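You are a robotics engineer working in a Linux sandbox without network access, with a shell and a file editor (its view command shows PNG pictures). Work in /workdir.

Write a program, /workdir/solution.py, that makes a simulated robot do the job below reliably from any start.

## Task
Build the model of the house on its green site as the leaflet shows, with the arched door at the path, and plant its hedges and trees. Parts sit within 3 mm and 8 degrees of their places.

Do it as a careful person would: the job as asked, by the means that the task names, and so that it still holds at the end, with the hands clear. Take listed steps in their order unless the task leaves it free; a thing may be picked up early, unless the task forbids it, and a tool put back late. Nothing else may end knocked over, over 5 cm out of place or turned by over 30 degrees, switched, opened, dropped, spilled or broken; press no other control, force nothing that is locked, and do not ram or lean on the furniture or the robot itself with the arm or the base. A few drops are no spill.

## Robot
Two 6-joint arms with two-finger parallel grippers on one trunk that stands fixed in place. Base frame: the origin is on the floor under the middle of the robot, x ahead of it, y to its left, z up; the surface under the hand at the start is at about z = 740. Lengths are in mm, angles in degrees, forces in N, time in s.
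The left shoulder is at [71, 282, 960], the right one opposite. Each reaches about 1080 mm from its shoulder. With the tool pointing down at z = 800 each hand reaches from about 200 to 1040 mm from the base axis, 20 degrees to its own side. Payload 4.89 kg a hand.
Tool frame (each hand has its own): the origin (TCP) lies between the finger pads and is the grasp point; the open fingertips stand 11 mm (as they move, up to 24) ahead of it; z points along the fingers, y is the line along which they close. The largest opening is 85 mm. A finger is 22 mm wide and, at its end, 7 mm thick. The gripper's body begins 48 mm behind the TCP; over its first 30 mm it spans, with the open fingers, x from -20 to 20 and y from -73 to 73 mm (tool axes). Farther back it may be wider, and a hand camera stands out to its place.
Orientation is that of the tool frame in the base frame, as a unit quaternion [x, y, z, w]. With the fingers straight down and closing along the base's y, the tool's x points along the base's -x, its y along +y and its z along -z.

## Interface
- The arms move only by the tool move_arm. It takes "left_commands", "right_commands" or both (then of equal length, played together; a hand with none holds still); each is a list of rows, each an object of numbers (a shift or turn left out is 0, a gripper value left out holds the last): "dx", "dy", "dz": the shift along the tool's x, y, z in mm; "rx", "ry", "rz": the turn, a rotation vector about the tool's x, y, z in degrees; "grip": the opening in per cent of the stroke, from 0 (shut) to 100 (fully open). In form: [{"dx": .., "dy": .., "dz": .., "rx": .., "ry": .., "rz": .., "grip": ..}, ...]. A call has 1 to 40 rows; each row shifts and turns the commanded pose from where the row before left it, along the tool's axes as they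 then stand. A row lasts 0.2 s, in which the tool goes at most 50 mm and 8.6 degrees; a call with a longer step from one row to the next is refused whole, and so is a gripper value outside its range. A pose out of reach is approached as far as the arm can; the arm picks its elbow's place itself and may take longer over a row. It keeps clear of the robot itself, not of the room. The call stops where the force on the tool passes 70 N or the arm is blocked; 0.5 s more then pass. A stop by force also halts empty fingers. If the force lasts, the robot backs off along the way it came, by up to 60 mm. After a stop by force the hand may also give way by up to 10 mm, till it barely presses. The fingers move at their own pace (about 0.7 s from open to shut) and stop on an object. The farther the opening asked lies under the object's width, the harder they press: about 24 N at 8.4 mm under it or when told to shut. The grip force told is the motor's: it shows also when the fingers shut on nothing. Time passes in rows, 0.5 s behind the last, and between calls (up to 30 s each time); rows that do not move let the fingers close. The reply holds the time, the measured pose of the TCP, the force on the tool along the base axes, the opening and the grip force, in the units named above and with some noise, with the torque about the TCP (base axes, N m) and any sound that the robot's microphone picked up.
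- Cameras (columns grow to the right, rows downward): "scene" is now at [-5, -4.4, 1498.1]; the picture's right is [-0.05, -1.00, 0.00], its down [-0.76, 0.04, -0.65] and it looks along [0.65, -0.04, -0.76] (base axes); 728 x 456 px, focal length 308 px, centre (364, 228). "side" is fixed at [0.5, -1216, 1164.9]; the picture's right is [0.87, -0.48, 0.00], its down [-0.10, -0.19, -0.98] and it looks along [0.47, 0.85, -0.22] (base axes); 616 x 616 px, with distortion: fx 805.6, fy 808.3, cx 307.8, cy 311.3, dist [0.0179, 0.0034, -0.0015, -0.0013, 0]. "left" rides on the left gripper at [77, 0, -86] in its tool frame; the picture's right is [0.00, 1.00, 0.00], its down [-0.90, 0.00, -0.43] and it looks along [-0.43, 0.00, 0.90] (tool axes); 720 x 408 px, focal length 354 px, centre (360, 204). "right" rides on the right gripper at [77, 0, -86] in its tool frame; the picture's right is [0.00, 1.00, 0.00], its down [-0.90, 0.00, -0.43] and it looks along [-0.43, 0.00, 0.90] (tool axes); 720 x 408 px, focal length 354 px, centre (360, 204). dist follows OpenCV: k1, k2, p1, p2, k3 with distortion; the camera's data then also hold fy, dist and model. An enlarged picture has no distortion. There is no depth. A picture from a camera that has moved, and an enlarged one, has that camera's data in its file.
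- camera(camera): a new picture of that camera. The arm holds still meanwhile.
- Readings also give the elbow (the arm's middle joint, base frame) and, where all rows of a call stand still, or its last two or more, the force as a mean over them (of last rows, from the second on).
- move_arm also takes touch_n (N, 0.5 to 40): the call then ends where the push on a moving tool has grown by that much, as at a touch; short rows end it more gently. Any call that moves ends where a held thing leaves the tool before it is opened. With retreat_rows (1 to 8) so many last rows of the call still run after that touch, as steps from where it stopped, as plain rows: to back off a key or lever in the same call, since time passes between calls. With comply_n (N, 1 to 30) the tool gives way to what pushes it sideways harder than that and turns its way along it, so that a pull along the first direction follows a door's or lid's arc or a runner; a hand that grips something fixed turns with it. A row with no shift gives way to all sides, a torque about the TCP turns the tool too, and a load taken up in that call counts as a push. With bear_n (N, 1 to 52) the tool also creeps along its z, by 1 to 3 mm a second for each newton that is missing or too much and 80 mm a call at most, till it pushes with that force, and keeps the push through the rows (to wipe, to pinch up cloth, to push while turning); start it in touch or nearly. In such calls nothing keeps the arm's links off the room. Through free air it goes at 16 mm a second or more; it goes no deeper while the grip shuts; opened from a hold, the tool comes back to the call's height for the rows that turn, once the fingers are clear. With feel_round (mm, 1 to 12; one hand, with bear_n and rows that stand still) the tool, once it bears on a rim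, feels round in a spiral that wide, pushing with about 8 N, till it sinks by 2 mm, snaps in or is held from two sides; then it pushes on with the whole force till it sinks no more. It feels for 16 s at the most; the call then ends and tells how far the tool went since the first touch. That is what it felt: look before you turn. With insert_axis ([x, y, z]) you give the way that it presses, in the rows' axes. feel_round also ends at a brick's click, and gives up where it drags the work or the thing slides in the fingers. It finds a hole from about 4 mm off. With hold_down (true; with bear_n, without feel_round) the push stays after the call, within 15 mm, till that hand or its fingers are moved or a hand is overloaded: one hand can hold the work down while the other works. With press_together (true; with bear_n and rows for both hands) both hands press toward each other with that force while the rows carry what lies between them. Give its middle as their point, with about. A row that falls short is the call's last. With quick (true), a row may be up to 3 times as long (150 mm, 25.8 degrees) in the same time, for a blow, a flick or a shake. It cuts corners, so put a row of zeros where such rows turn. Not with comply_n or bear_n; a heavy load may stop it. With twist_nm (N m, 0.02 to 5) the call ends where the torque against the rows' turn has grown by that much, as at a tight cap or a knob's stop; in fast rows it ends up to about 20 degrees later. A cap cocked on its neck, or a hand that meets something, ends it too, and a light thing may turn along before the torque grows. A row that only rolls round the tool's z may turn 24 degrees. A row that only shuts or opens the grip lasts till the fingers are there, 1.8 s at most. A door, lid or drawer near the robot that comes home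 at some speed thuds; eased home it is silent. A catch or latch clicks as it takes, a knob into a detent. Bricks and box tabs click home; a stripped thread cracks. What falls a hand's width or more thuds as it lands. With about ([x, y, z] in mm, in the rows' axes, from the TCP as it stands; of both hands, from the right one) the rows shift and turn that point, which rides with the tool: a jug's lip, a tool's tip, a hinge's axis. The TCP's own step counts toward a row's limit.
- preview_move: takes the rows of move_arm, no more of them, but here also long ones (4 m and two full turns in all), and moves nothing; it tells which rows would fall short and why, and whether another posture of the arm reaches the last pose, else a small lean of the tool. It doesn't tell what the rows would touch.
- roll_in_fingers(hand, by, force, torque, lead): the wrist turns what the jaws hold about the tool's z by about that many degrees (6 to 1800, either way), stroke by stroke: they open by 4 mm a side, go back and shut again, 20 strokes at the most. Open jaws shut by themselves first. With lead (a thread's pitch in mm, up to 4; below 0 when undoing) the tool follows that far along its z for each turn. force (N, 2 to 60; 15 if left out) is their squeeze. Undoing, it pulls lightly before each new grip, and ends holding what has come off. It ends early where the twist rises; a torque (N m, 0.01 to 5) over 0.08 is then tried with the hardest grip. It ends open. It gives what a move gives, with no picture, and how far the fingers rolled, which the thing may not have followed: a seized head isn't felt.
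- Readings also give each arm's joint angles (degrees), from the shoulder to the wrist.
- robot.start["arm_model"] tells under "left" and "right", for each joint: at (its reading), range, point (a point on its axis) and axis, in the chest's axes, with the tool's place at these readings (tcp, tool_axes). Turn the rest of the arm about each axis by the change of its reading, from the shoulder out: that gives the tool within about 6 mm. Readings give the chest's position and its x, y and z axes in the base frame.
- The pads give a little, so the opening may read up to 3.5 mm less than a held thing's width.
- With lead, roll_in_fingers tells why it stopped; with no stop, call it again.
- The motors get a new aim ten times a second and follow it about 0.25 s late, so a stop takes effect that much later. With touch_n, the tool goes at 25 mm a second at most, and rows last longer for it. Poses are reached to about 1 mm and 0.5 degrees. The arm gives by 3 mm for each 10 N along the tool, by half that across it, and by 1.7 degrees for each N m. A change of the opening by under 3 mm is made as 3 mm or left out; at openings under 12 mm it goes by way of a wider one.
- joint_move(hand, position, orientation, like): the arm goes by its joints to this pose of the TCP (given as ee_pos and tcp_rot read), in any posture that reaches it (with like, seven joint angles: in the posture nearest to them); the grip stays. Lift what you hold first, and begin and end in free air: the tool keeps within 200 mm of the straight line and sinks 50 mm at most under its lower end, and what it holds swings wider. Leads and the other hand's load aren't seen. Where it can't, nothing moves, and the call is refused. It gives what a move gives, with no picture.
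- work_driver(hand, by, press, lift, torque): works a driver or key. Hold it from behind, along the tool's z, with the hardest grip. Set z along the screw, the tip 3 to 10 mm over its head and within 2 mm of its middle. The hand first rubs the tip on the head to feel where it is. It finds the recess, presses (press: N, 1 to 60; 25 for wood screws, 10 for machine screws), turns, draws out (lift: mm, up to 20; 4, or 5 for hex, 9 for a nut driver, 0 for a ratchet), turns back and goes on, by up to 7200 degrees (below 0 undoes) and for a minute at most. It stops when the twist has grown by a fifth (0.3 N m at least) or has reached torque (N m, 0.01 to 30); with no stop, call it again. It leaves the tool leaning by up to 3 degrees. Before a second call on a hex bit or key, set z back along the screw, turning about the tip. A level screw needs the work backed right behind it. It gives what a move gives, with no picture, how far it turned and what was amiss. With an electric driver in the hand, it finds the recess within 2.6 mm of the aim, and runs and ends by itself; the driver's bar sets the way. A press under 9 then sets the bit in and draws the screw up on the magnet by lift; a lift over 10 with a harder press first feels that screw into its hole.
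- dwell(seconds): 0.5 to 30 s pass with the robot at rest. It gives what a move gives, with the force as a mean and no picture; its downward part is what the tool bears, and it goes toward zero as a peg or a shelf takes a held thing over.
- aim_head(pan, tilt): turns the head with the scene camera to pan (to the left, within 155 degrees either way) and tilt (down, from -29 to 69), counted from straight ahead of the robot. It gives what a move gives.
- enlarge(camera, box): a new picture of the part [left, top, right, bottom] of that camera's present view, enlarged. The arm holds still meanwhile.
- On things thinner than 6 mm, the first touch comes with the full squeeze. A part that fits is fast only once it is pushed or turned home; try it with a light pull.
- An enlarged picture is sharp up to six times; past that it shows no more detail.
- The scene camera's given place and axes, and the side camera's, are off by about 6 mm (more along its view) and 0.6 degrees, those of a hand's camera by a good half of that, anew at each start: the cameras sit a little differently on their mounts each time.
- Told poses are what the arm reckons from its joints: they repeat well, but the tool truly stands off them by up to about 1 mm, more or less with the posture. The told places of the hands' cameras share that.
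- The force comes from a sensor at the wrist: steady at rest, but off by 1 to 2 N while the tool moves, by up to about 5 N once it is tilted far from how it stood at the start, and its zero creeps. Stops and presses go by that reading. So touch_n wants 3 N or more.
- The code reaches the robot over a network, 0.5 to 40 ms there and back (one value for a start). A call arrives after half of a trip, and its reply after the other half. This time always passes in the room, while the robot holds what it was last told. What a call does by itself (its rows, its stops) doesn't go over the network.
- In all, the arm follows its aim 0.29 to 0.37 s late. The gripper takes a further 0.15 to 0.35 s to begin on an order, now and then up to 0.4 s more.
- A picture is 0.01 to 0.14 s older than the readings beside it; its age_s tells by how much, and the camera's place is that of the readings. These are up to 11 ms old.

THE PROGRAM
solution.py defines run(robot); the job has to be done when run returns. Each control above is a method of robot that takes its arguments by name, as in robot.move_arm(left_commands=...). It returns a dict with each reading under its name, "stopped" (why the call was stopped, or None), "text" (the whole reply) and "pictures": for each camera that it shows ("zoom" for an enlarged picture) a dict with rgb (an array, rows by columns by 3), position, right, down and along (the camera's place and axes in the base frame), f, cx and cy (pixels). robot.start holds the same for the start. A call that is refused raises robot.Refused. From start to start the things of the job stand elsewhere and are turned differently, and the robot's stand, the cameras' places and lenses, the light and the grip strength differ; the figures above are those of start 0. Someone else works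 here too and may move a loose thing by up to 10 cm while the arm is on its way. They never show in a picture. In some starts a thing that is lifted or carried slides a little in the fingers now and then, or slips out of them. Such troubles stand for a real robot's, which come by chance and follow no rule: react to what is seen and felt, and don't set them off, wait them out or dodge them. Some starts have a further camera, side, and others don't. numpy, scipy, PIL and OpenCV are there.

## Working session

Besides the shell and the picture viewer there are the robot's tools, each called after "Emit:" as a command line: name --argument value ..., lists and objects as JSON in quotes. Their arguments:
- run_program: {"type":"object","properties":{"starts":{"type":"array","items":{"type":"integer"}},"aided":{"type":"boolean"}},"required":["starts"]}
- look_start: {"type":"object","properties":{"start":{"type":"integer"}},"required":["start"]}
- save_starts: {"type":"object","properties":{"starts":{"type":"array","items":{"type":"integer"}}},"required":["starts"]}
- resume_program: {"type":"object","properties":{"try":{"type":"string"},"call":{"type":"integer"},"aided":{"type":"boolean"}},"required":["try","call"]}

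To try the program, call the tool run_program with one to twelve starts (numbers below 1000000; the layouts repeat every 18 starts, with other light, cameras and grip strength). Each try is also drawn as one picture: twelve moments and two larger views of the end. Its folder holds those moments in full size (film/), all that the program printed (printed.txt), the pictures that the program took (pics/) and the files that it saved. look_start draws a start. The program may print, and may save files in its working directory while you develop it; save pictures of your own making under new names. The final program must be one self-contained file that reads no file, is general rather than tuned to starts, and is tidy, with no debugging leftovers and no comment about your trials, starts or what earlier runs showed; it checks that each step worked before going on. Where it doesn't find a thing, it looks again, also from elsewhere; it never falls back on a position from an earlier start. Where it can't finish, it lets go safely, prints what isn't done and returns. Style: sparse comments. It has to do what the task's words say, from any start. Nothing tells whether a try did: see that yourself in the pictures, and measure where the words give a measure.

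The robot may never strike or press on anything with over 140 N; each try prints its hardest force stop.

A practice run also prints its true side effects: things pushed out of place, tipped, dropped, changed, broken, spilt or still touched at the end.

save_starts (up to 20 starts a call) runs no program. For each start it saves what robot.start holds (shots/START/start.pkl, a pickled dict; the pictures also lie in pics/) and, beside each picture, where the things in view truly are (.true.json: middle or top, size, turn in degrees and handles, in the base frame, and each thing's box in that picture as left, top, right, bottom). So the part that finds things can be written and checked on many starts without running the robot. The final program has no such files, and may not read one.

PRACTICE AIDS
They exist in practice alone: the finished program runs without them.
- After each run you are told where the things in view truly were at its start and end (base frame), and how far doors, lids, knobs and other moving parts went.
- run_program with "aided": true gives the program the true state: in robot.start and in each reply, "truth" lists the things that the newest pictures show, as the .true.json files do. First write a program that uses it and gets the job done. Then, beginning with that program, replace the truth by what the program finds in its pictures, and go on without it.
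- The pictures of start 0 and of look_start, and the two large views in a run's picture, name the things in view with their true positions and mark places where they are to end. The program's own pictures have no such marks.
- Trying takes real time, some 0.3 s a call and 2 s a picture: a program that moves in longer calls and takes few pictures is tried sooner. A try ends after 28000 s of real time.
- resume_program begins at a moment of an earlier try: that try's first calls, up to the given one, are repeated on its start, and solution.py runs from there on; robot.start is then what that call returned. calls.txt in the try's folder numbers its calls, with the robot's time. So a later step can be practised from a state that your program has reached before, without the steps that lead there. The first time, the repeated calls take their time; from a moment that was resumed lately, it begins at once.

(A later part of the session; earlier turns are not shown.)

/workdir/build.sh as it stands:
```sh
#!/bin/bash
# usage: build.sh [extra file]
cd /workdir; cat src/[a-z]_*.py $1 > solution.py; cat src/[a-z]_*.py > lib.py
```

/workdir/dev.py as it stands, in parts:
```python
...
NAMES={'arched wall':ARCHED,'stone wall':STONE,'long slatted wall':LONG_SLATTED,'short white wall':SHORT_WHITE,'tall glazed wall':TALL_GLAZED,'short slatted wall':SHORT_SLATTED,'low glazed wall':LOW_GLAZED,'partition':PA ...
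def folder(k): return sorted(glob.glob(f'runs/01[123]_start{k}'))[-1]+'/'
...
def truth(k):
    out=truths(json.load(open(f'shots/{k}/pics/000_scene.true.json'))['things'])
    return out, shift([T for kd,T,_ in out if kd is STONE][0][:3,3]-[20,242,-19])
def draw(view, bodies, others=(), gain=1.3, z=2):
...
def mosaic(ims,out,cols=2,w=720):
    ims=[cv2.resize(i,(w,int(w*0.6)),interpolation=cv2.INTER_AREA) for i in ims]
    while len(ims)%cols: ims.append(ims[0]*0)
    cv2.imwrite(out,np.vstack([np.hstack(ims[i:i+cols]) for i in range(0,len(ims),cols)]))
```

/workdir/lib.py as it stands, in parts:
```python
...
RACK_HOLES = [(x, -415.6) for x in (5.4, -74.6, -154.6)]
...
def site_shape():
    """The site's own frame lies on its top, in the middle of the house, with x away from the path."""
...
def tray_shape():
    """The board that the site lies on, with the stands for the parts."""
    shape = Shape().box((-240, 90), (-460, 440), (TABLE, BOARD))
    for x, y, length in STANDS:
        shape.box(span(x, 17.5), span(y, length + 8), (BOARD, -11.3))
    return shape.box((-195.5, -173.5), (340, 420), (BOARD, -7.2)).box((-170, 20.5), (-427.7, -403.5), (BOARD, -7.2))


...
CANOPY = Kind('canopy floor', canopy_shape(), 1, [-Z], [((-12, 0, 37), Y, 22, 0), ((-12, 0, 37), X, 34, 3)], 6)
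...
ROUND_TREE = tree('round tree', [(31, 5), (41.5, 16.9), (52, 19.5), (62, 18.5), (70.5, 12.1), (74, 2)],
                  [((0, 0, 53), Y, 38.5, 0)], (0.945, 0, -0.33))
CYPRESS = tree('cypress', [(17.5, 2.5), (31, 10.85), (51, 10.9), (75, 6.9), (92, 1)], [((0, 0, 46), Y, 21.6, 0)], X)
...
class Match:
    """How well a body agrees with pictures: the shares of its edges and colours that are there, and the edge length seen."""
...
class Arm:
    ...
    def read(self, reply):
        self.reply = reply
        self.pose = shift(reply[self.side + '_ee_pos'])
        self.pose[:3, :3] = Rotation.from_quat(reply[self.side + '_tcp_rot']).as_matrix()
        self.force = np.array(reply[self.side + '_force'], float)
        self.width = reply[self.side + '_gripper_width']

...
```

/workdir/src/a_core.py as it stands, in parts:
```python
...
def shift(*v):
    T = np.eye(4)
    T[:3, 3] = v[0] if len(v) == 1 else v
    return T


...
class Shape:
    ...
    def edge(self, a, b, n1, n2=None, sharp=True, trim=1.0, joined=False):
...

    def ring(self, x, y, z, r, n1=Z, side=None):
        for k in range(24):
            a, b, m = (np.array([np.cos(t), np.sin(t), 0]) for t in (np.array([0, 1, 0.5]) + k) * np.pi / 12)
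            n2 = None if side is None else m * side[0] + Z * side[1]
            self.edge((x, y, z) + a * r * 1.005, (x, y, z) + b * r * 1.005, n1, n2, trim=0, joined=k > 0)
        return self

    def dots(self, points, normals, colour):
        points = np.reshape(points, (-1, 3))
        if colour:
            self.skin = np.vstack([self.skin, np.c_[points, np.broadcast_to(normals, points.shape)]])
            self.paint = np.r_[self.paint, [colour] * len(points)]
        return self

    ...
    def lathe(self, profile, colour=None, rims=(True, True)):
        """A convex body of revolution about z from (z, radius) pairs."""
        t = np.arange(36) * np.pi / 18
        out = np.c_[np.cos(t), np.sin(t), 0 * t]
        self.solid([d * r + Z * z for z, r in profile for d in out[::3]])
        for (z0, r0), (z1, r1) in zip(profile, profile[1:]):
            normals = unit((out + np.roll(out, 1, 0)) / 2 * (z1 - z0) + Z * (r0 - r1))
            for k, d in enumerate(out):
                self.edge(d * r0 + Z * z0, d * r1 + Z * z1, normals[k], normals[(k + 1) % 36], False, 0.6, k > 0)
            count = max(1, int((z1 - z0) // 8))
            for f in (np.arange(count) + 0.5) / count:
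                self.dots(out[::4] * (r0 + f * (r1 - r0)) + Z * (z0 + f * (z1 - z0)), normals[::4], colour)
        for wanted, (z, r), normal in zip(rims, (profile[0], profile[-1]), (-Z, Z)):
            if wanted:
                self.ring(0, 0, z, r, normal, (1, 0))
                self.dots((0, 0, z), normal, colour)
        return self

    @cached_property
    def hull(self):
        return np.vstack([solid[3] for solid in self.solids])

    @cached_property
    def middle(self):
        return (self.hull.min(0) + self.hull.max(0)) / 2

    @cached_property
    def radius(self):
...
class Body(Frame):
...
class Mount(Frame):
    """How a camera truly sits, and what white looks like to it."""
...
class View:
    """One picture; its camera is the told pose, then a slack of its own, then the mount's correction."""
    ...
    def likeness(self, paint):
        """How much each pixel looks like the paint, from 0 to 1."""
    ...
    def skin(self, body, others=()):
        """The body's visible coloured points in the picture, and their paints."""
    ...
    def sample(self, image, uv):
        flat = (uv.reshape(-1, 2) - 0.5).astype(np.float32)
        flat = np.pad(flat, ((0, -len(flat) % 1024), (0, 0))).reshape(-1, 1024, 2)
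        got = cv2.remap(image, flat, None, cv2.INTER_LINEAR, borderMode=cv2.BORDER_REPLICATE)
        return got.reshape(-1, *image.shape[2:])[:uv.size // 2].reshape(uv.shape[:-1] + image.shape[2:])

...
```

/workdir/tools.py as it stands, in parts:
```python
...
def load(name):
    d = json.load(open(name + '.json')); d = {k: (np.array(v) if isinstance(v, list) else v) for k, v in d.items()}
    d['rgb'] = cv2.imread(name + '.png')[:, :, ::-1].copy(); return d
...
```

```bash
cd /workdir; cat src/c_find.py src/d_arms.py; cat dev.py m2.py m3.py x_collect.py
```

```text
# ---------------------------------------------------------------- finding things

def loose(body, deviations):
    """The stiffness for a fit in which the body's middle strays by so much along and about the base axes."""
    R = body.world[:3, :3]
    A = np.block([[R, R @ np.cross(body.shape.middle, np.eye(3)) * np.pi / 180], [0 * R, R]]) / np.array(deviations, float)[:, None]
    return A.T @ A


def facing(normals):
    return np.round(np.arctan2(normals[:, 1], normals[:, 0]) * 8 / np.pi).astype(int) % 8


def scan(view, body, spots, others=()):
    """How well the body matches the picture with its middle moved to each of the pixel spots."""
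    _, uv, normals, _ = view.outline(body, others, 3.0, 0)
    dots, paints = view.skin(body, others)
    if len(uv) < 6:
        return np.zeros(len(spots))
    moves = np.round(spots - view.project(body.middle)).astype(np.int32)

    def mean(maps, points, layers):
        some = slice(None, None, len(points) // 70 + 1)
        u, v = (points[some, k].astype(np.int32) + moves[:, k, None] for k in (0, 1))
        seen = (u >= 0) & (v >= 0) & (u < view.size[0]) & (v < view.size[1])
        return (np.take(maps, (layers[some] * view.size[1] + v) * view.size[0] + u, mode='clip') * seen).mean(1)

    score = mean(view.ridges, uv, facing(normals))
    for paint in set(paints):
        mine = dots[paints == paint]
        score += 0.6 * len(mine) / len(dots) * mean(view.likeness(paint), mine, np.zeros(len(mine), int))
    return score


def coarse(view, body):
    return view.shrunk(body.shape.radius * view.scale(body.middle) / 32)


def moved_to(view, body, spot):
    ray = view.rays(spot)
    return shift(view.eye + ray * view.f / view.scale(body.middle) - body.middle) @ body.world


def slide(view, body, within, others=()):
    """The pose to which the body has to slide across the picture, by so many mm at most, to match it best."""
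    view = coarse(view, body)
    reach = int(within * view.scale(body.middle)) + 1
    moves = np.mgrid[-reach:reach + 1, -reach:reach + 1].reshape(2, -1).T
    spots = view.project(body.middle) + moves
    score = scan(view, body, spots, others) - 0.06 * np.linalg.norm(moves, axis=1) / reach
    return moved_to(view, body, spots[score.argmax()])


class Match:
    """How well a body agrees with pictures: the shares of its edges and colours that are there, and the edge length seen."""

    def __init__(self, body, views, others=()):
        edges, colours, self.length = [np.zeros(0)], [np.zeros(0)], 0.0
        for view in views:
            view = view.shrunk(view.scale(body.middle) / 1.6)
            _, uv, normals, _ = view.outline(body, others, 2.5, 0)
            edges.append(view.ridges[facing(normals), uv[:, 1].astype(int), uv[:, 0].astype(int)])
            self.length = max(self.length, 2.5 * len(uv) / view.scale(body.middle))
            dots, paints = view.skin(body, others)
            for paint in set(paints):
                colours.append(view.sample(view.likeness(paint), dots[paints == paint]))
        edges, colours = np.concatenate(edges), np.concatenate(colours)
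        self.edges = edges.mean() if len(edges) > 8 else 0.0
        self.colours = colours.mean() if len(colours) > 2 else 0.5
        self.quality = 0.7 * self.edges + 0.3 * self.colours - max(0, 0.45 - self.colours)
        self.evidence = (self.quality - 0.5) * self.length ** 0.5


def refine(body, views, others=(), deviations=(6, 6, 1.5, 2, 2, 8)):
    """Fits a free-standing body to the pictures, coarsely first."""
    views = [v for v in views if v.inside(v.project(body.middle), -body.shape.radius * v.scale(body.middle) / 2)]
    stiffness = {body: loose(body, deviations)}
    fit([(coarse(v, body), body) for v in views], stiffness, others, (3,), 3.0)
    fit([(v.shrunk(v.scale(body.middle) / 2), body) for v in views], stiffness, others, (4, 2.5))
    return Match(body, views, others)


def ground(point, bodies):
    """The height of the highest solid under or over a point."""
    top = -np.inf
    for body in bodies:
        W = body.world
        p, up = apply(inv(W), point), W[2, :3]
        for planes, middle, radius, _ in body.shape.solids:
            if np.linalg.norm(np.cross(middle - p, up)) < radius:
                rate = planes[:, :3] @ up
                t = -(planes[:, :3] @ p + planes[:, 3]) / np.where(np.abs(rate) < 1e-9, 1e-9, rate)
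                if t[rate > -1e-9].min() > t[rate <= -1e-9].max():
                    top = max(top, point[2] + t[rate > -1e-9].min())
    return top


def resting(view, shape, R, spot, levels, bodies):
    """The pose, turned by R and seen at the spot, in which the shape lies on one of the levels."""
    rise = -apply(R, shape.hull - shape.middle)[:, 2].min()
    for level in levels:
        point = view.ground(spot, level + rise)
        if ground(point, bodies) > level - 3:
            break
    return placed(R, point - apply(R, shape.middle))


def search(view, kind, rests, levels, bodies, region, most=10):
    """Likely poses of a kind in a picture; region tells for points whether the thing may be there."""
    shape = kind.shape
    view = view.shrunk(shape.radius * view.scale(view.ground(view.size / 2, levels[-1])) / 32)
    paints, counts = np.unique(shape.paint, return_counts=True)
    spots = np.mgrid[1:view.size[0]:2, 1:view.size[1]:2].reshape(2, -1).T
    points = view.ground(spots, levels[-1] + 25)
    size = max(3, int(shape.radius * view.scale(view.ground(view.size / 2, levels[-1]))))
    colour = cv2.blur(view.likeness(paints[counts.argmax()]), (size, size))[spots[:, 1], spots[:, 0]]
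    busy = cv2.blur(view.ridges.max(0), (2 * size, 2 * size))[spots[:, 1], spots[:, 0]]
    promise = np.where(region(points) & (colour > 0.12), colour * np.minimum(busy, 0.4), 0)
    promise[hidden(points, view.eye, view.covers)] = 0
    cell, found = max(0.07 * view.f, 0.6 * size), []
    for _ in range(8):
        if promise.max() < 0.03:
            break
        near = np.abs(spots - spots[promise.argmax()]).max(1) <= cell
        anchor, some = spots[promise.argmax()], spots[near & (promise > 0)]
        promise[near] = 0
        for rest in rests:
            upright = abs(rest[2]) > 0.99
            for yaw in np.arange(0, 360 / kind.order if upright else 360, 7.5) if kind.order or not upright else [0]:
                R = turn(Z, yaw) @ align(rest, -Z)
                body = Body(shape, resting(view, shape, R, anchor, levels[-1:], ()))
                score = scan(view, body, some)
                found.append((score.max(), R, some[score.argmax()]))
    poses = []
    for score, R, spot in sorted(found, key=lambda f: -f[0])[:40 * most]:
        if len(poses) < most and all(np.abs(spot - s).max() > size / 3 or kind.miss(R, Q)[1] > 25 for Q, s in poses):
            poses.append((R, spot))
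    return [resting(view, shape, R, spot, levels, bodies) for R, spot in poses]


# ---------------------------------------------------------------- the arms

class Trouble(Exception):
    """A step did not go as it should."""


def between(A, B, s, spin=0.0):
    """The pose a share s of the way from A to B; spin adds whole turns about the tool's z."""
    lean = align(A[:3, 2], B[:3, 2])
    roll = heading(A[:3, :3].T @ lean[:3, :3].T @ B[:3, 0])
    T = untwist(twist(lean) * s) @ A @ turn(Z, (roll + spin) * s)
    return placed(T, A[:3, 3] + s * (B[:3, 3] - A[:3, 3]))


def line(A, B, step=45.0, swing=7.5, spin=0.0):
    far, turned = gap(A, B)
    if spin:
        turned = 360 - turned + 2 * angle(A[:3, 2], B[:3, 2])
    count = int(max(far / step, turned / swing)) + 1
    return [between(A, B, (k + 1) / count, spin) for k in range(count)]


class Arm:
    def __init__(self, robot, side):
        self.robot, self.side = robot, side
        self.mount = Frame()
        self.read(robot.start)
        self.aim = self.pose
        model = robot.start['arm_model'][side]
        chest = np.array(robot.start['chest axes'], float)
        self.live = [k for k, (low, high) in enumerate(model['range']) if high > low]
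        self.limits = np.array(model['range'], float)[self.live]
        self.points = np.array(model['point'], float)[self.live] @ chest + robot.start['chest position']
        self.axes = unit(np.array(model['axis'], float)[self.live] @ chest)
        self.zero, self.zero_pose = self.joints, self.pose
        self.outward = np.sign(self.points[0, 1])
        self.home = shift(self.points[0] + [290, 270 * self.outward, 110]) @ DOWN

    def read(self, reply):
        self.reply = reply
        self.pose = shift(reply[self.side + '_ee_pos'])
        self.pose[:3, :3] = Rotation.from_quat(reply[self.side + '_tcp_rot']).as_matrix()
        self.force = np.array(reply[self.side + '_force'], float)
        self.width = reply[self.side + '_gripper_width']

    @property
    def joints(self):
        return np.array(self.reply[self.side + '_joint angles'], float)[self.live]

    def forward(self, joints):
        T, points, axes = np.eye(4), [], []
        for point, axis, change in zip(self.points, self.axes, joints - self.zero):
            points.append(apply(T, point))
            axes.append(T[:3, :3] @ axis)
            step = turn(axis, change)
            T = T @ placed(step, point - step[:3, :3] @ point)
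        return T @ self.zero_pose, np.array(points), np.array(axes)

    def trace(self, joints, poses):
        """The joint angles at the end of a run of poses, or None where the arm cannot follow; the last joint is unbounded."""
        for goal in poses:
            for _ in range(12):
                T, points, axes = self.forward(joints)
                miss = np.r_[(goal[:3, 3] - T[:3, 3]) / 300, np.radians(twist(goal @ inv(T))[3:])]
                if np.abs(miss).max() < 0.002:
                    break
                J = np.c_[np.cross(axes, T[:3, 3] - points) / 300, axes].T
                joints = joints + np.degrees(np.clip(np.linalg.solve(J.T @ J + 1e-4 * np.eye(6), J.T @ miss), -0.4, 0.4))
            else:
                return None
            room = np.minimum(joints - self.limits[:, 0], self.limits[:, 1] - joints)
            if room[:-1].min() < 14 or np.linalg.norm(np.cross(axes[3], axes[5])) < 0.3:
                return None
        return joints

    def reaches(self, T, obstacles=()):
        """Whether the tool can work at T, with the wrist clear of the obstacles."""
        joints = self.trace(self.zero, line(self.zero_pose, T, 250, 60))
        if joints is None or abs((joints[-1] + 180) % 360 - 180) > self.limits[-1, 1] - 7:
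            return False
        _, points, _ = self.forward(joints)
        wrist = np.vstack([np.linspace(a, b, 4) for a, b in zip(points[2:], points[3:])])
        return all(body.shape.distance(apply(inv(body.world), wrist), 70) >= 70 for body in obstacles)

    def way(self, start, joints, goal):
        """Poses from start to goal that keep the wrist within its stops, and the joint angles at the end."""
        roll = heading(start[:3, :3].T @ align(goal[:3, 2], start[:3, 2])[:3, :3] @ goal[:3, 0])
        for spin in (0, -360 * np.sign(roll)):
            poses = line(start, goal, spin=spin)
            end = self.trace(joints, poses[3::4] + poses[-1:])
            if end is not None and abs(end[-1]) < self.limits[-1, 1] - 1:
                return poses, end
        raise Trouble('out of reach')

    def send(self, poses, rest=0, **options):
        """Runs through the poses, one a row; tells whether the arm got to the end."""
        rows = []
        for A, B in zip([self.aim] + poses, poses):
            rows.append(dict(zip(('dx', 'dy', 'dz', 'rx', 'ry', 'rz'), twist(inv(A) @ B).tolist())))
        rows += [{}] * rest
        for k in range(0, len(rows), 40):
            self.read(self.robot.move_arm(**{self.side + '_commands': rows[k:k + 40]}, **options))
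            self.aim = (poses[:k + 40] or [self.aim])[-1]
            far, turned = gap(self.pose, self.aim)
            if self.reply['stopped'] or far > 6 or turned > 3:
                self.aim = self.pose
                return False
        return True

    def go(self, *goals, rest=1):
        poses, joints, start = [], self.joints, self.aim
        for goal in goals:
            more, joints = self.way(start, joints, goal)
            poses, start = poses + more, goal
        if not self.send(poses, rest):
            raise Trouble('stopped on the way')

    def settle(self, goal, within=0.5):
        """Takes out what the arm still misses of a pose in free air."""
        for _ in range(3):
            far, turned = gap(self.pose, goal)
            if far < within and turned < within / 2:
                break
            self.aim = self.pose
            self.send(line(self.aim, goal, 10, 2), rest=2)

    def feel(self, goal, force=5.0, step=4.0):
        """Moves straight toward a pose; tells whether something was touched first."""
        return not self.send(line(self.aim, goal, step, 2), touch_n=force)

    def grip(self, opening):
        self.read(self.robot.move_arm(**{self.side + '_commands': [{'grip': float(np.clip(opening / 0.85, 0, 100))}, {}]}))
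import glob, json, pickle, time, sys
from lib import *
from tools import load
np.set_printoptions(suppress=True,precision=2,linewidth=200)
NAMES={'arched wall':ARCHED,'stone wall':STONE,'long slatted wall':LONG_SLATTED,'short white wall':SHORT_WHITE,'tall glazed wall':TALL_GLAZED,'short slatted wall':SHORT_SLATTED,'low glazed wall':LOW_GLAZED,'partition':PARTITION,'staircase':STAIRS,'porch column':COLUMN,'canopy floor':CANOPY,'flat roof':ROOF,'chimney':CHIMNEY,'hedge':HEDGE}
def folder(k): return sorted(glob.glob(f'runs/01[123]_start{k}'))[-1]+'/'
def truths(things):
    out=[]
    for t in things:
        if t['name'] not in NAMES: continue
        kind=NAMES[t['name']]; R=turn(Z,t['yaw']+(90 if kind in (STAIRS,CANOPY,ROOF) else 0))
        out.append((kind,placed(R,t['centre']-apply(R,kind.shape.middle)),t['tilt']))
    return out
def truth(k):
    out=truths(json.load(open(f'shots/{k}/pics/000_scene.true.json'))['things'])
    return out, shift([T for kd,T,_ in out if kd is STONE][0][:3,3]-[20,242,-19])
def draw(view, bodies, others=(), gain=1.3, z=2):
    im = (255*(view.rgb[:,:,::-1]/255.)**(1/gain)).astype(np.uint8); im=cv2.resize(im,None,fx=z,fy=z,interpolation=cv2.INTER_CUBIC)
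    for b in bodies:
        p,uv,n,_=view.outline(b,others,4)
        if not len(p): continue
        off,st=view.steps(uv,n,3)
        for q,o in zip(uv,np.abs(off).min(1)):
            cv2.circle(im,(int(q[0]*z*8-4),int(q[1]*z*8-4)),6*z,(255,255,0) if o<1.3 else (0,0,255),-1,cv2.LINE_AA,3)
    return im
def mosaic(ims,out,cols=2,w=720):
    ims=[cv2.resize(i,(w,int(w*0.6)),interpolation=cv2.INTER_AREA) for i in ims]
    while len(ims)%cols: ims.append(ims[0]*0)
    cv2.imwrite(out,np.vstack([np.hstack(ims[i:i+cols]) for i in range(0,len(ims),cols)]))
from dev import *
stats={}; cal={}
for k in range(18):
    parts,S=truth(k); d=folder(k); m=Frame()
    site=Body(site_shape(),S); tray=Body(tray_shape(),None,site); bodies=[Body(kd.shape,T) for kd,T,tilt in parts if not tilt]
    vs=[View(load(d+f'S{i}'),m) for i in range(3)]
    v=View(load(d+'S3'),m); best=None
    v=vs[1]; _,uv,n,_=v.outline(site); g=np.stack([cv2.Sobel(v.smooth,-1,1,0),cv2.Sobel(v.smooth,-1,0,1)],-1); g=np.minimum(np.linalg.norm(g,axis=2),60).astype(np.float32)
    o=np.mgrid[-40:41:2,-40:41:2].reshape(2,-1).T; sc=(v.sample(g,uv+o[:,None])*np.abs(n)).sum(-1).mean(1); du=o[sc.argmax()]
    m.T=untwist(np.r_[0,0,0,np.degrees(du[1]/v.f),-np.degrees(du[0]/v.f),0])
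    r=fit([(v,site) for v in vs],{m:[8,8,12,.8,.8,.8]},bodies,reaches=(8,5,3))
    r=fit([(v,b) for v in vs for b in [site,tray]+bodies],{m:[8,8,12,.8,.8,.8]},bodies+[site,tray],reaches=(5,3))
    cal[k]=m.T
    row={}
    for v in vs:
        for b in [site]+bodies:
            W=b.world; P=apply(W,b.shape.skin[:,:3]); N=b.shape.skin[:,3:]@W[:3,:3].T; uv=v.project(P)
            ok=v.inside(uv)&((N*unit(v.eye-P)).sum(1)>0.25)&~hidden(P,v.eye,bodies+[site,tray])
            c=np.log(v.sample(v.smooth,uv)+4)
            for paint in set(b.shape.paint[ok]):
                row.setdefault((paint,b is site),[]).append(np.c_[c[:,0]-c[:,1],c[:,2]-c[:,1],c.max(1)-np.log(np.percentile(v.rgb.max(2),90))][ok&(b.shape.paint==paint)])
        for nm,P in (('mat',corners((-215,-170),(-100,0,100),(-22,))),('table',corners((-265,),(-400,-300,-100,0,100,300),(-34,)))):
            uv=v.project(apply(S,P)); c=np.log(v.sample(v.smooth,uv)+4); row.setdefault((nm,False),[]).append(np.c_[c[:,0]-c[:,1],c[:,2]-c[:,1],c.max(1)-np.log(np.percentile(v.rgb.max(2),90))][v.inside(uv)])
    ref=np.median(np.vstack(row['white',True]),0); print(k,round(r.share(),2),twist(m.T),ref,np.median(np.vstack(row['mat',False]),0))
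    ref[2]=0
    for key,a in row.items(): stats.setdefault(key,[]).append(np.vstack(a)-ref)
for key,a in stats.items():
    a=np.vstack(a); print(str(key[0]).ljust(6),key[1],len(a),*np.percentile(a,[5,50,95],axis=0).T)
pickle.dump((stats,cal),open('colours.pkl','wb'))
from dev import *
stats,cal=pickle.load(open('colours.pkl','rb'))
ims=[]
for k in map(int,sys.argv[1:]):
    parts,S=truth(k); d=folder(k); m=Mount(cal[k])
    site=Body(site_shape(),S); tray=Body(tray_shape(),None,site)
    vs=[View(load(d+f'S{i}'),m) for i in range(3)]
    uv,p=vs[1].skin(site); m.white=np.median(vs[1].sample(vs[1].tones,uv[p=='white']),0)[:2]
    fixed=[Body(kd.shape,T) for kd,T,tilt in parts if kd.foot and kd is not HEDGE or kd is COLUMN]
    world=[site,tray]+fixed
    print(k,'slots',np.array([Match(b,vs,world).quality for b in fixed]))
    region=lambda P:(np.abs(apply(inv(S),P)[:,:2]-[-75,-10])<[290,560]).all(1)
    for kind in (STAIRS,CANOPY,ROOF,CHIMNEY,HEDGE,ROUND_TREE,CYPRESS):
        t=time.time(); out=[]
        for v in vs:
            for T in search(v,kind,kind.rests[:2 if not kind.order else 1],S[2,3]+np.array([0,BOARD]),world,region,5):
                b=Body(kind.shape,T); q=refine(b,vs,world); out.append((q,b))
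        out.sort(key=lambda o:-o[0].evidence); line=[]; shown=[]
        for q,b in out:
            if any(np.all(np.array(kind.miss(b.T,T))<(8,15)) for T in shown): continue
            shown.append(b.T); miss=min([kind.miss(b.T,T) for kd,T,_ in parts if kd is kind] or [(-1,-1)])
            line.append(f'{q.edges:.2f}/{q.colours:.2f} e{q.evidence:.1f} ({miss[0]:.0f},{miss[1]:.0f})')
        print('  ',kind.name[:7].ljust(7),f'{time.time()-t:.1f}s',' | '.join(line[:4]))


import json
def save(name, pic):
    cv2.imwrite(name + '.png', pic['rgb'][:, :, ::-1])
    json.dump({k: (np.asarray(v).tolist()) for k, v in pic.items() if k != 'rgb'}, open(name + '.json', 'w'))
def look_pose(target, far, yaw, pitch):
    T = turn(Z, yaw) @ turn(Y, 25.5 - pitch) @ DOWN
    return placed(T, target - apply(T @ CAMERA, Z * far))
def run(robot):
    arms = [Arm(robot, 'left'), Arm(robot, 'right')]
    w = [t for t in robot.start['truth'] if t['name'] == 'stone wall'][0]
    S = shift(np.array(w['centre']) - [20, 242, 14])
    for a in arms: a.go(a.home)
    pic = robot.camera(camera='scene')['pictures']['scene']; save('S', pic)
    v = View(pic, Frame())
    for k, (p, wide) in enumerate([((-115, 290, 0), 620), ((-115, 0, 0), 620), ((-115, -310, 0), 620), ((130, 0, 80), 800), ((-35, -10, 0), 400)]):
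        P = apply(S, p); c = v.project(P); h = np.array([1, 456 / 728]) * wide / 2 * v.f / ((P - v.eye) @ v.world[:3, 2])
        save(f'S{k}', robot.enlarge(camera='scene', box=np.r_[c - h, c + h].tolist())['pictures']['zoom'])
    for a in arms:
        o = a.outward
        for k, (yaw, pitch) in enumerate([(-90 * o, 30), (-20 * o, 48), (-20 * o, 12), (70 * o, 25)]):
            for s in np.linspace(1, 0, 11):
                T = look_pose(apply(S, (-35, -10, 0)), 290, -50 * o + s * (yaw + 50 * o), pitch)
                if a.reaches(T): break
            a.go(T, rest=3)
            save(f'{a.side}{k}', robot.camera(camera=a.side)['pictures'][a.side])
        for k, p in enumerate([(-150, 20 * o, -22), (-80, 300 * o, -22)]):
            T = look_pose(apply(S, p), 360, 0, 20); a.go(T, rest=3)
            save(f'{a.side}top{k}', robot.camera(camera=a.side)['pictures'][a.side])
        a.go(a.home)
```

View /workdir/runs/012_start1/S1.png

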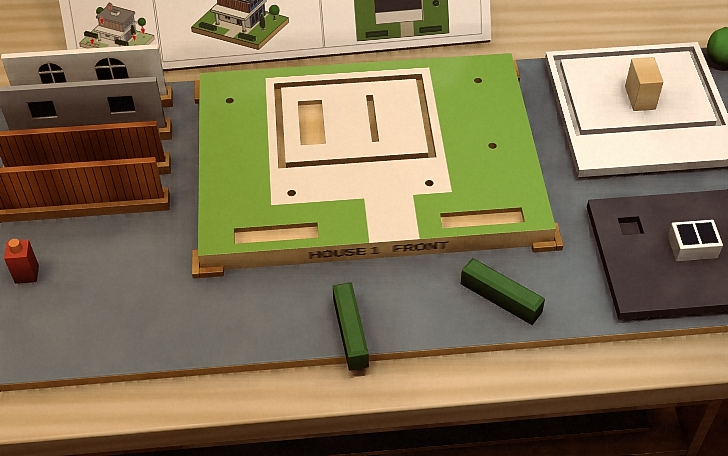

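```bash
cd /workdir; cat > t.py <<'E'
from dev import *
ims=[cv2.imread(folder(k)+'S.png')[60:400,60:670] for k in (1,6,11,3)]
mosaic([cv2.imread(folder(k)+f'S{i}.png') for k in (1,6,11) for i in range(3)],'v/a.png',3,640)
E
python3 t.py; cat tools.py
```

```text
import numpy as np, cv2, json
def load(name):
    d = json.load(open(name + '.json')); d = {k: (np.array(v) if isinstance(v, list) else v) for k, v in d.items()}
    d['rgb'] = cv2.imread(name + '.png')[:, :, ::-1].copy(); return d
def proj(p, P):
    d = np.asarray(P, float) - p['position']; z = d @ p['along']
    return np.stack([p['cx'] + p['f'] * (d @ p['right']) / z, p['cy'] + p['f'] * (d @ p['down']) / z], -1)
def back(p, uv, z):
    uv = np.asarray(uv, float)
    r = p['along'] + (uv[..., :1] - p['cx']) / p['f'] * p['right'] + (uv[..., 1:] - p['cy']) / p['f'] * p['down']
    return p['position'] + r * ((z - p['position'][2]) / r[..., 2:])
def ortho(ps, z, x0, x1, y0, y1, s=4, grid=10):
    xs = x1 - (np.arange(int((x1 - x0) * s)) + .5) / s; ys = y1 - (np.arange(int((y1 - y0) * s)) + .5) / s
    X, Y = np.meshgrid(xs, ys, indexing='ij'); P = np.stack([X, Y, np.full_like(X, z)], -1)
    out = np.zeros(X.shape + (3,), np.uint8)
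    for p in ps:
        uv = (proj(p, P) - .5).astype(np.float32); h, w = p['rgb'].shape[:2]
        m = (uv[..., 0] >= -.5) & (uv[..., 0] <= w - .5) & (uv[..., 1] >= -.5) & (uv[..., 1] <= h - .5)
        out[m] = cv2.remap(p['rgb'], uv[..., 0], uv[..., 1], cv2.INTER_LINEAR, borderMode=cv2.BORDER_REPLICATE)[m]
    out = out[:, :, ::-1].copy()
    if grid:
        for x in range(int(np.ceil(x0 / grid)) * grid, int(x1), grid):
            r = int((x1 - x) * s); cv2.line(out, (0, r), (8, r), (0, 255, 255)); cv2.putText(out, str(x), (10, r + 4), 0, .4, (0, 255, 255))
        for y in range(int(np.ceil(y0 / grid)) * grid, int(y1), grid):
            c = int((y1 - y) * s); cv2.line(out, (c, 0), (c, 8), (0, 255, 255)); cv2.putText(out, str(y), (c - 12, 20), 0, .35, (0, 255, 255))
    return out
def sheet(names, out, cols=2, flip=True, gain=1.0, scale=1.0):
    ims = []
    for n in names:
        im = cv2.imread(n if n.endswith('.png') else n + '.png')
        if flip: im = im[::-1, ::-1]
        im = (255 * (im / 255.) ** (1 / gain)).astype(np.uint8)
        im = cv2.resize(im, (int(720*scale), int(408*scale)), interpolation=cv2.INTER_AREA)
        cv2.putText(im, n.split('/')[-1], (5, 15), 0, .5, (0, 255, 255)); ims.append(im)
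    while len(ims) % cols: ims.append(np.zeros_like(ims[0]))
    cv2.imwrite(out, np.vstack([np.hstack(ims[i:i + cols]) for i in range(0, len(ims), cols)]))
```

View /workdir/v/a.png

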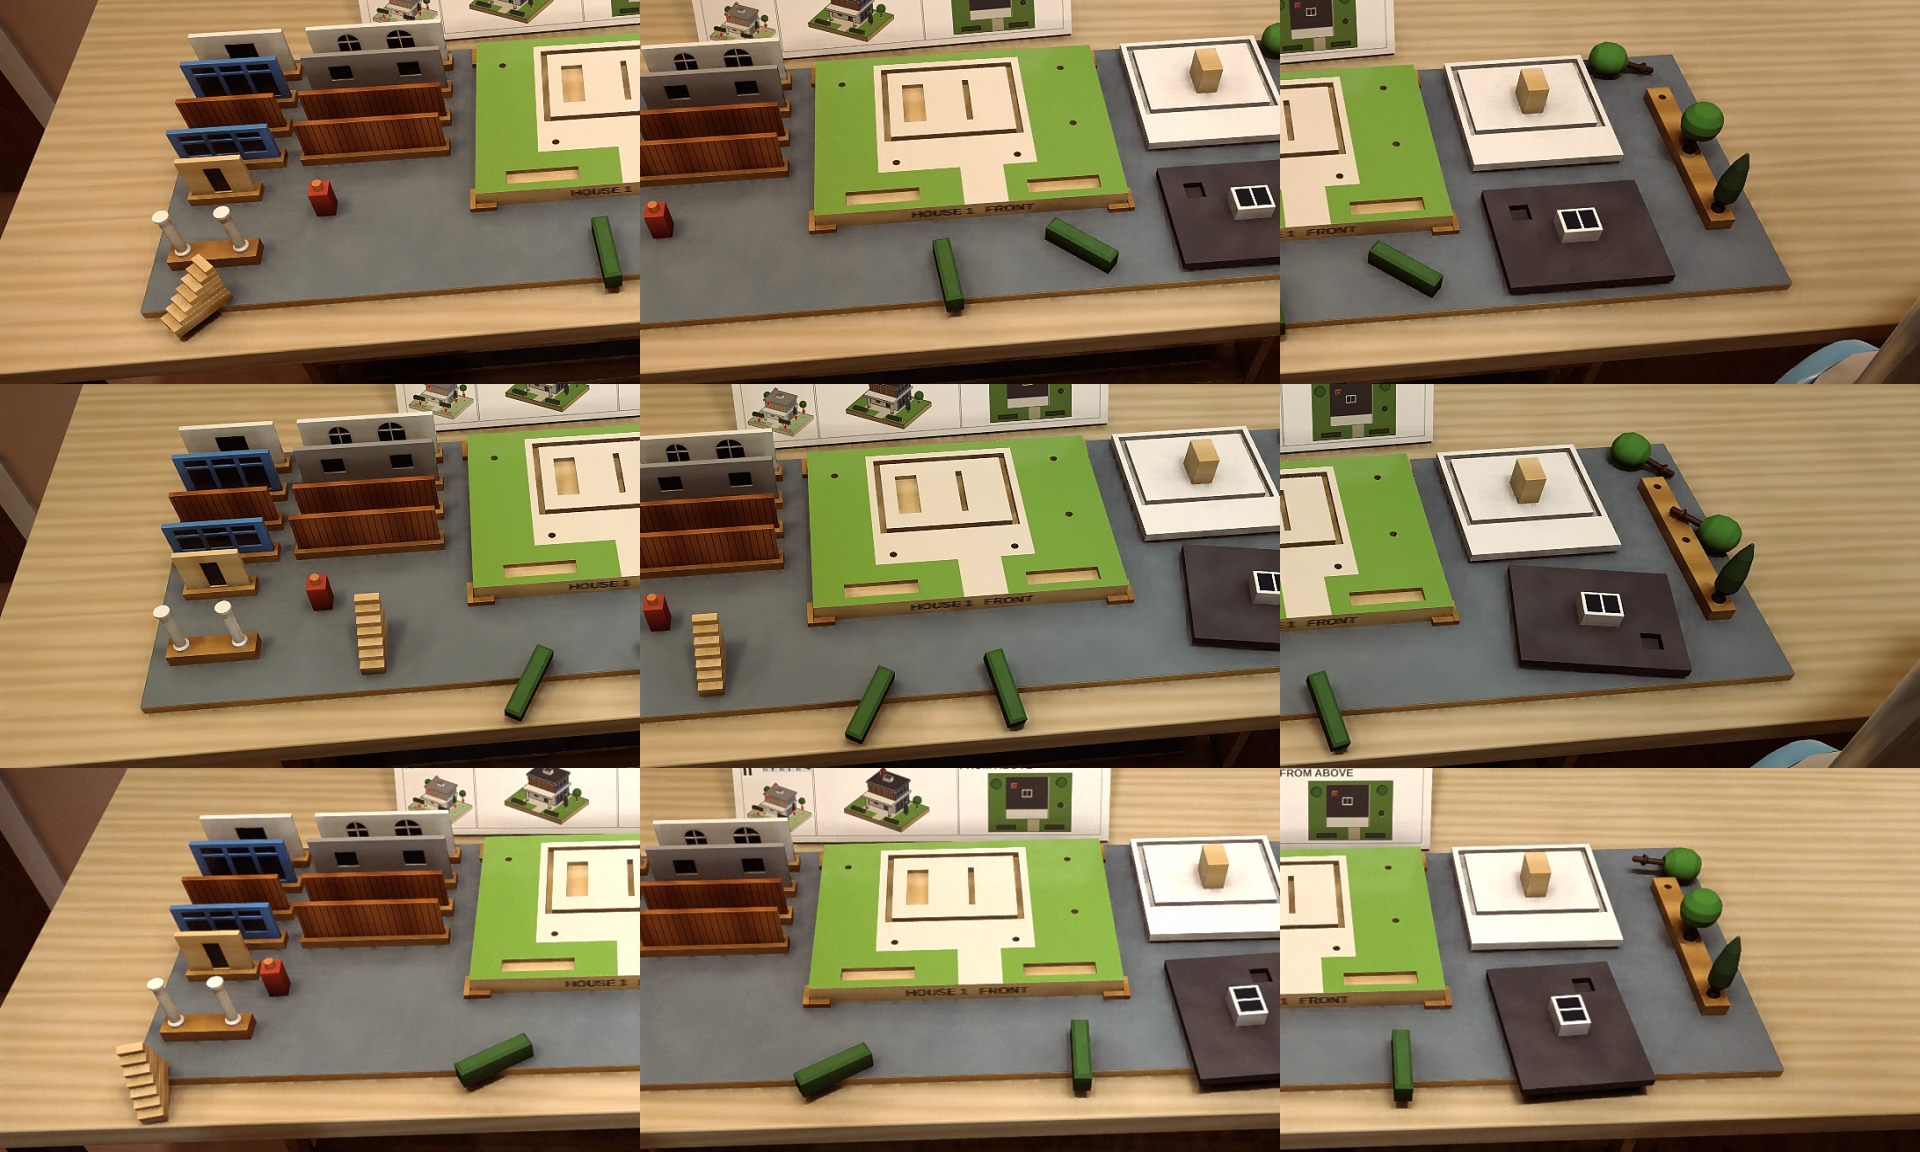

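```bash
cd /workdir; ./build.sh; cat > t.py <<'E'
from dev import *
stats,cal=pickle.load(open('colours.pkl','rb'))
ims=[]
for k in (1,11):
    parts,S=truth(k); d=folder(k); m=Mount(cal[k])
    site=Body(site_shape(),S); tray=Body(tray_shape(),None,site)
    vs=[View(load(d+f'S{i}'),m) for i in range(3)]
    uv,p=vs[1].skin(site); m.white=np.median(vs[1].sample(vs[1].tones,uv[p=='white']),0)[:2]
    bs=[Body(kd.shape,T) for kd,T,tilt in parts if kd is CANOPY]+[Body(ROUND_TREE.shape,S@shift(*RACK_HOLES[1],-18.2))]
    for b in bs:
        q=Match(b,vs,[site,tray]); print(q.edges,q.colours)
    print(np.unique(CANOPY.shape.paint,return_counts=True),np.unique(ROUND_TREE.shape.paint,return_counts=True))
    ims.append(draw(vs[2],bs,z=3)[100:700,400:1700])
    ims.append(cv2.resize(np.dstack([vs[2].likeness(p)*255 for p in ('white','leaf','tan')]).astype(np.uint8),None,fx=3,fy=3)[100:700,400:1700])
mosaic(ims,'v/a.png',2,900)
E
python3 t.py
```

```text
0.9806791886484865 0.82815711681481
0.9101931376320321 0.5419224121740887
(array(['tan', 'white'], dtype='<U8'), array([110,  84])) (array(['bark', 'leaf'], dtype='<U8'), array([47, 45]))
0.9660908447877385 0.8240749525576241
0.8590245817084702 0.5981011381655028
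(array(['tan', 'white'], dtype='<U8'), array([110,  84])) (array(['bark', 'leaf'], dtype='<U8'), array([47, 45]))
```

View /workdir/v/a.png

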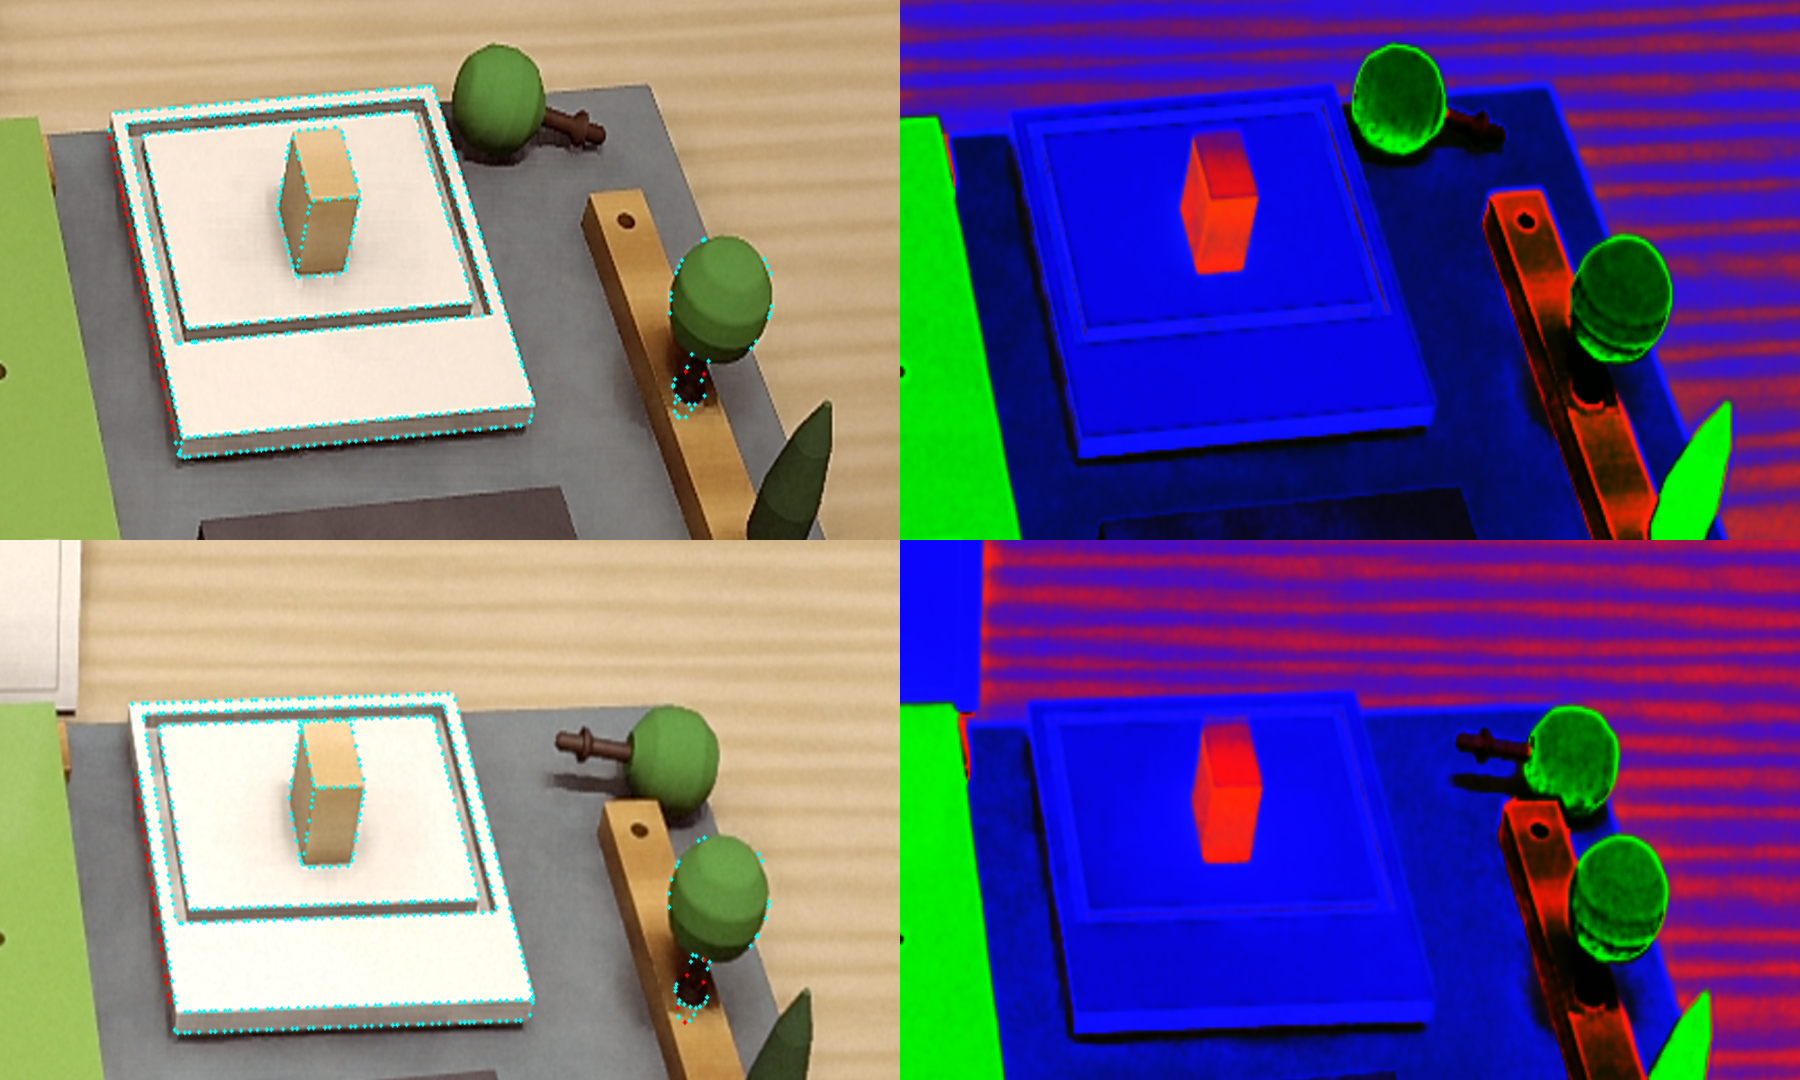

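```bash
cd /workdir; python3 - <<'E'
import re
p='src/a_core.py'; s=open(p).read()
old=s[s.index("    def ring(self"):s.index("    def dots(self")]
new='''    def ring(self, x, y, z, r, first=(0, 1), second=(0, 1), sharp=True):
        """A circle about z between two faces, each given by the outward and upward parts of its normal."""
        for k in range(24):
            a, b, m = (np.array([np.cos(t), np.sin(t), 0]) for t in (np.array([0, 1, 0.5]) + k) * np.pi / 12)
            normals = [m * out + Z * up for out, up in (first, second)]
            self.edge((x, y, z) + a * r * 1.005, (x, y, z) + b * r * 1.005, *normals, sharp, 0, k > 0)
        return self

'''
s=s.replace(old,new)
old=s[s.index("        for wanted, (z, r), normal in zip(rims"):s.index("    @cached_property\n    def hull")]
new='''        for (z0, r0), (z1, r1), (z2, r2) in zip(profile, profile[1:], profile[2:]):
            self.ring(0, 0, z1, r1, (z1 - z0, r0 - r1), (z2 - z1, r1 - r2), False)
        for wanted, (z, r), up in zip(rims, (profile[0], profile[-1]), (-1, 1)):
            if wanted:
                self.ring(0, 0, z, r, (0, up), (1, 0)).dots((0, 0, z), up * Z, colour)
        return self

'''
s=s.replace(old,new)
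open(p,'w').write(s)
E
./build.sh; cat > t.py <<'E'
from dev import *
stats,cal=pickle.load(open('colours.pkl','rb'))
al={}
for k in range(18):
    parts,S=truth(k); d=folder(k); m=Mount(cal[k])
    site=Body(site_shape(),S); tray=Body(tray_shape(),None,site)
    vs=[View(load(d+f'S{i}'),m) for i in range(3)]
    uv,p=vs[1].skin(site); m.white=np.median(vs[1].sample(vs[1].tones,uv[p=='white']),0)[:2]
    row=[]
    for kd,h in ((ROUND_TREE,0),(ROUND_TREE,1),(CYPRESS,2)):
        b=Body(kd.shape,S@shift(*RACK_HOLES[h],-18.2)); q=Match(b,vs,[site,tray]); row.append(q.edges)
        if q.edges>.7:
            uv,p=vs[2].skin(b,[tray])
            for paint in set(p): al.setdefault((kd.name,paint),[]).append(vs[2].sample(vs[2].tones,uv[p==paint])-np.r_[m.white,0])
    print(k,np.array(row),m.white)
for key,a in al.items(): print(key,*np.percentile(np.vstack(a),[5,50,95],axis=0).T)
E
python3 t.py
```

```text
0 [0.22 0.3  0.93] [-0.   -0.01]
1 [0.3  0.94 0.92] [ 0.13 -0.16]
2 [0.3  0.93 0.94] [ 0.06 -0.13]
3 [0.3  0.88 0.92] [ 0.09 -0.16]
4 [0.33 0.9  0.92] [ 0.03 -0.12]
5 [0.27 0.24 0.91] [ 0.03 -0.19]
6 [0.42 0.35 0.94] [ 0.09 -0.15]
7 [0.37 0.25 0.93] [ 0.04 -0.18]
8 [0.23 0.8  0.94] [ 0.09 -0.13]
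9 [0.29 0.2  0.91] [ 0.09 -0.13]
10 [0.38 0.3  0.93] [ 0.07 -0.12]
11 [0.5  0.89 0.91] [ 0.04 -0.14]
12 [0.36 0.9  0.92] [ 0.03 -0.18]
13 [0.91 0.38 0.95] [ 0.03 -0.19]
14 [0.29 0.91 0.96] [ 0.14 -0.15]
15 [0.24 0.31 0.94] [-0.   -0.12]
16 [0.26 0.31 0.92] [ 0.05 -0.09]
17 [0.3  0.24 0.94] [ 0.14 -0.2 ]
('cypress', np.str_('bark')) [0.51 0.77 1.02] [-0.72 -0.26 -0.01] [-2.77 -2.22 -1.42]
('cypress', np.str_('leaf')) [-0.32 -0.18  0.22] [-0.83 -0.59 -0.4 ] [-2.33 -1.71 -1.25]
('round tree', np.str_('bark')) [0.55 0.8  1.1 ] [-0.58 -0.19  0.02] [-2.78 -2.32 -1.65]
('round tree', np.str_('leaf')) [-0.59 -0.47 -0.13] [-1.28 -0.86 -0.66] [-2.07 -0.67 -0.5 ]
```

```bash
cd /workdir; cat > t.py <<'E'
from dev import *
mosaic([cv2.imread(folder(k)+'S3.png') for k in (1,2,5,8)]+[cv2.imread('start0/pics/000_side.png')[200:570],cv2.imread(folder(5)+'right0.png')[::-1,::-1]],'v/a.png',2,728)
for k in range(18):
    th=json.load(open(f'shots/{k}/pics/000_scene.true.json'))['things']
    print(k,truth(k)[1][:3,3],[ (t['name'],t.get('centre'),t.get('size'),t.get('yaw'),t.get('tilt')) for t in th if t['name'] not in NAMES])
E
python3 t.py
```

```text
0 [700. -50. 774.] []
1 [700. -50. 774.] []
2 [ 700. -100.  774.] []
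3 [ 750. -100.  774.] []
4 [800.  50. 774.] []
5 [700. -50. 774.] []
6 [ 700. -100.  774.] []
7 [800.  50. 774.] []
8 [700.  50. 774.] []
9 [ 700. -100.  774.] []
10 [700. -50. 774.] []
11 [800.   0. 774.] []
12 [ 700. -100.  774.] []
13 [ 750. -100.  774.] []
14 [700.  50. 774.] []
15 [700. -50. 774.] []
16 [700. -50. 774.] []
17 [700.   0. 774.] []
```

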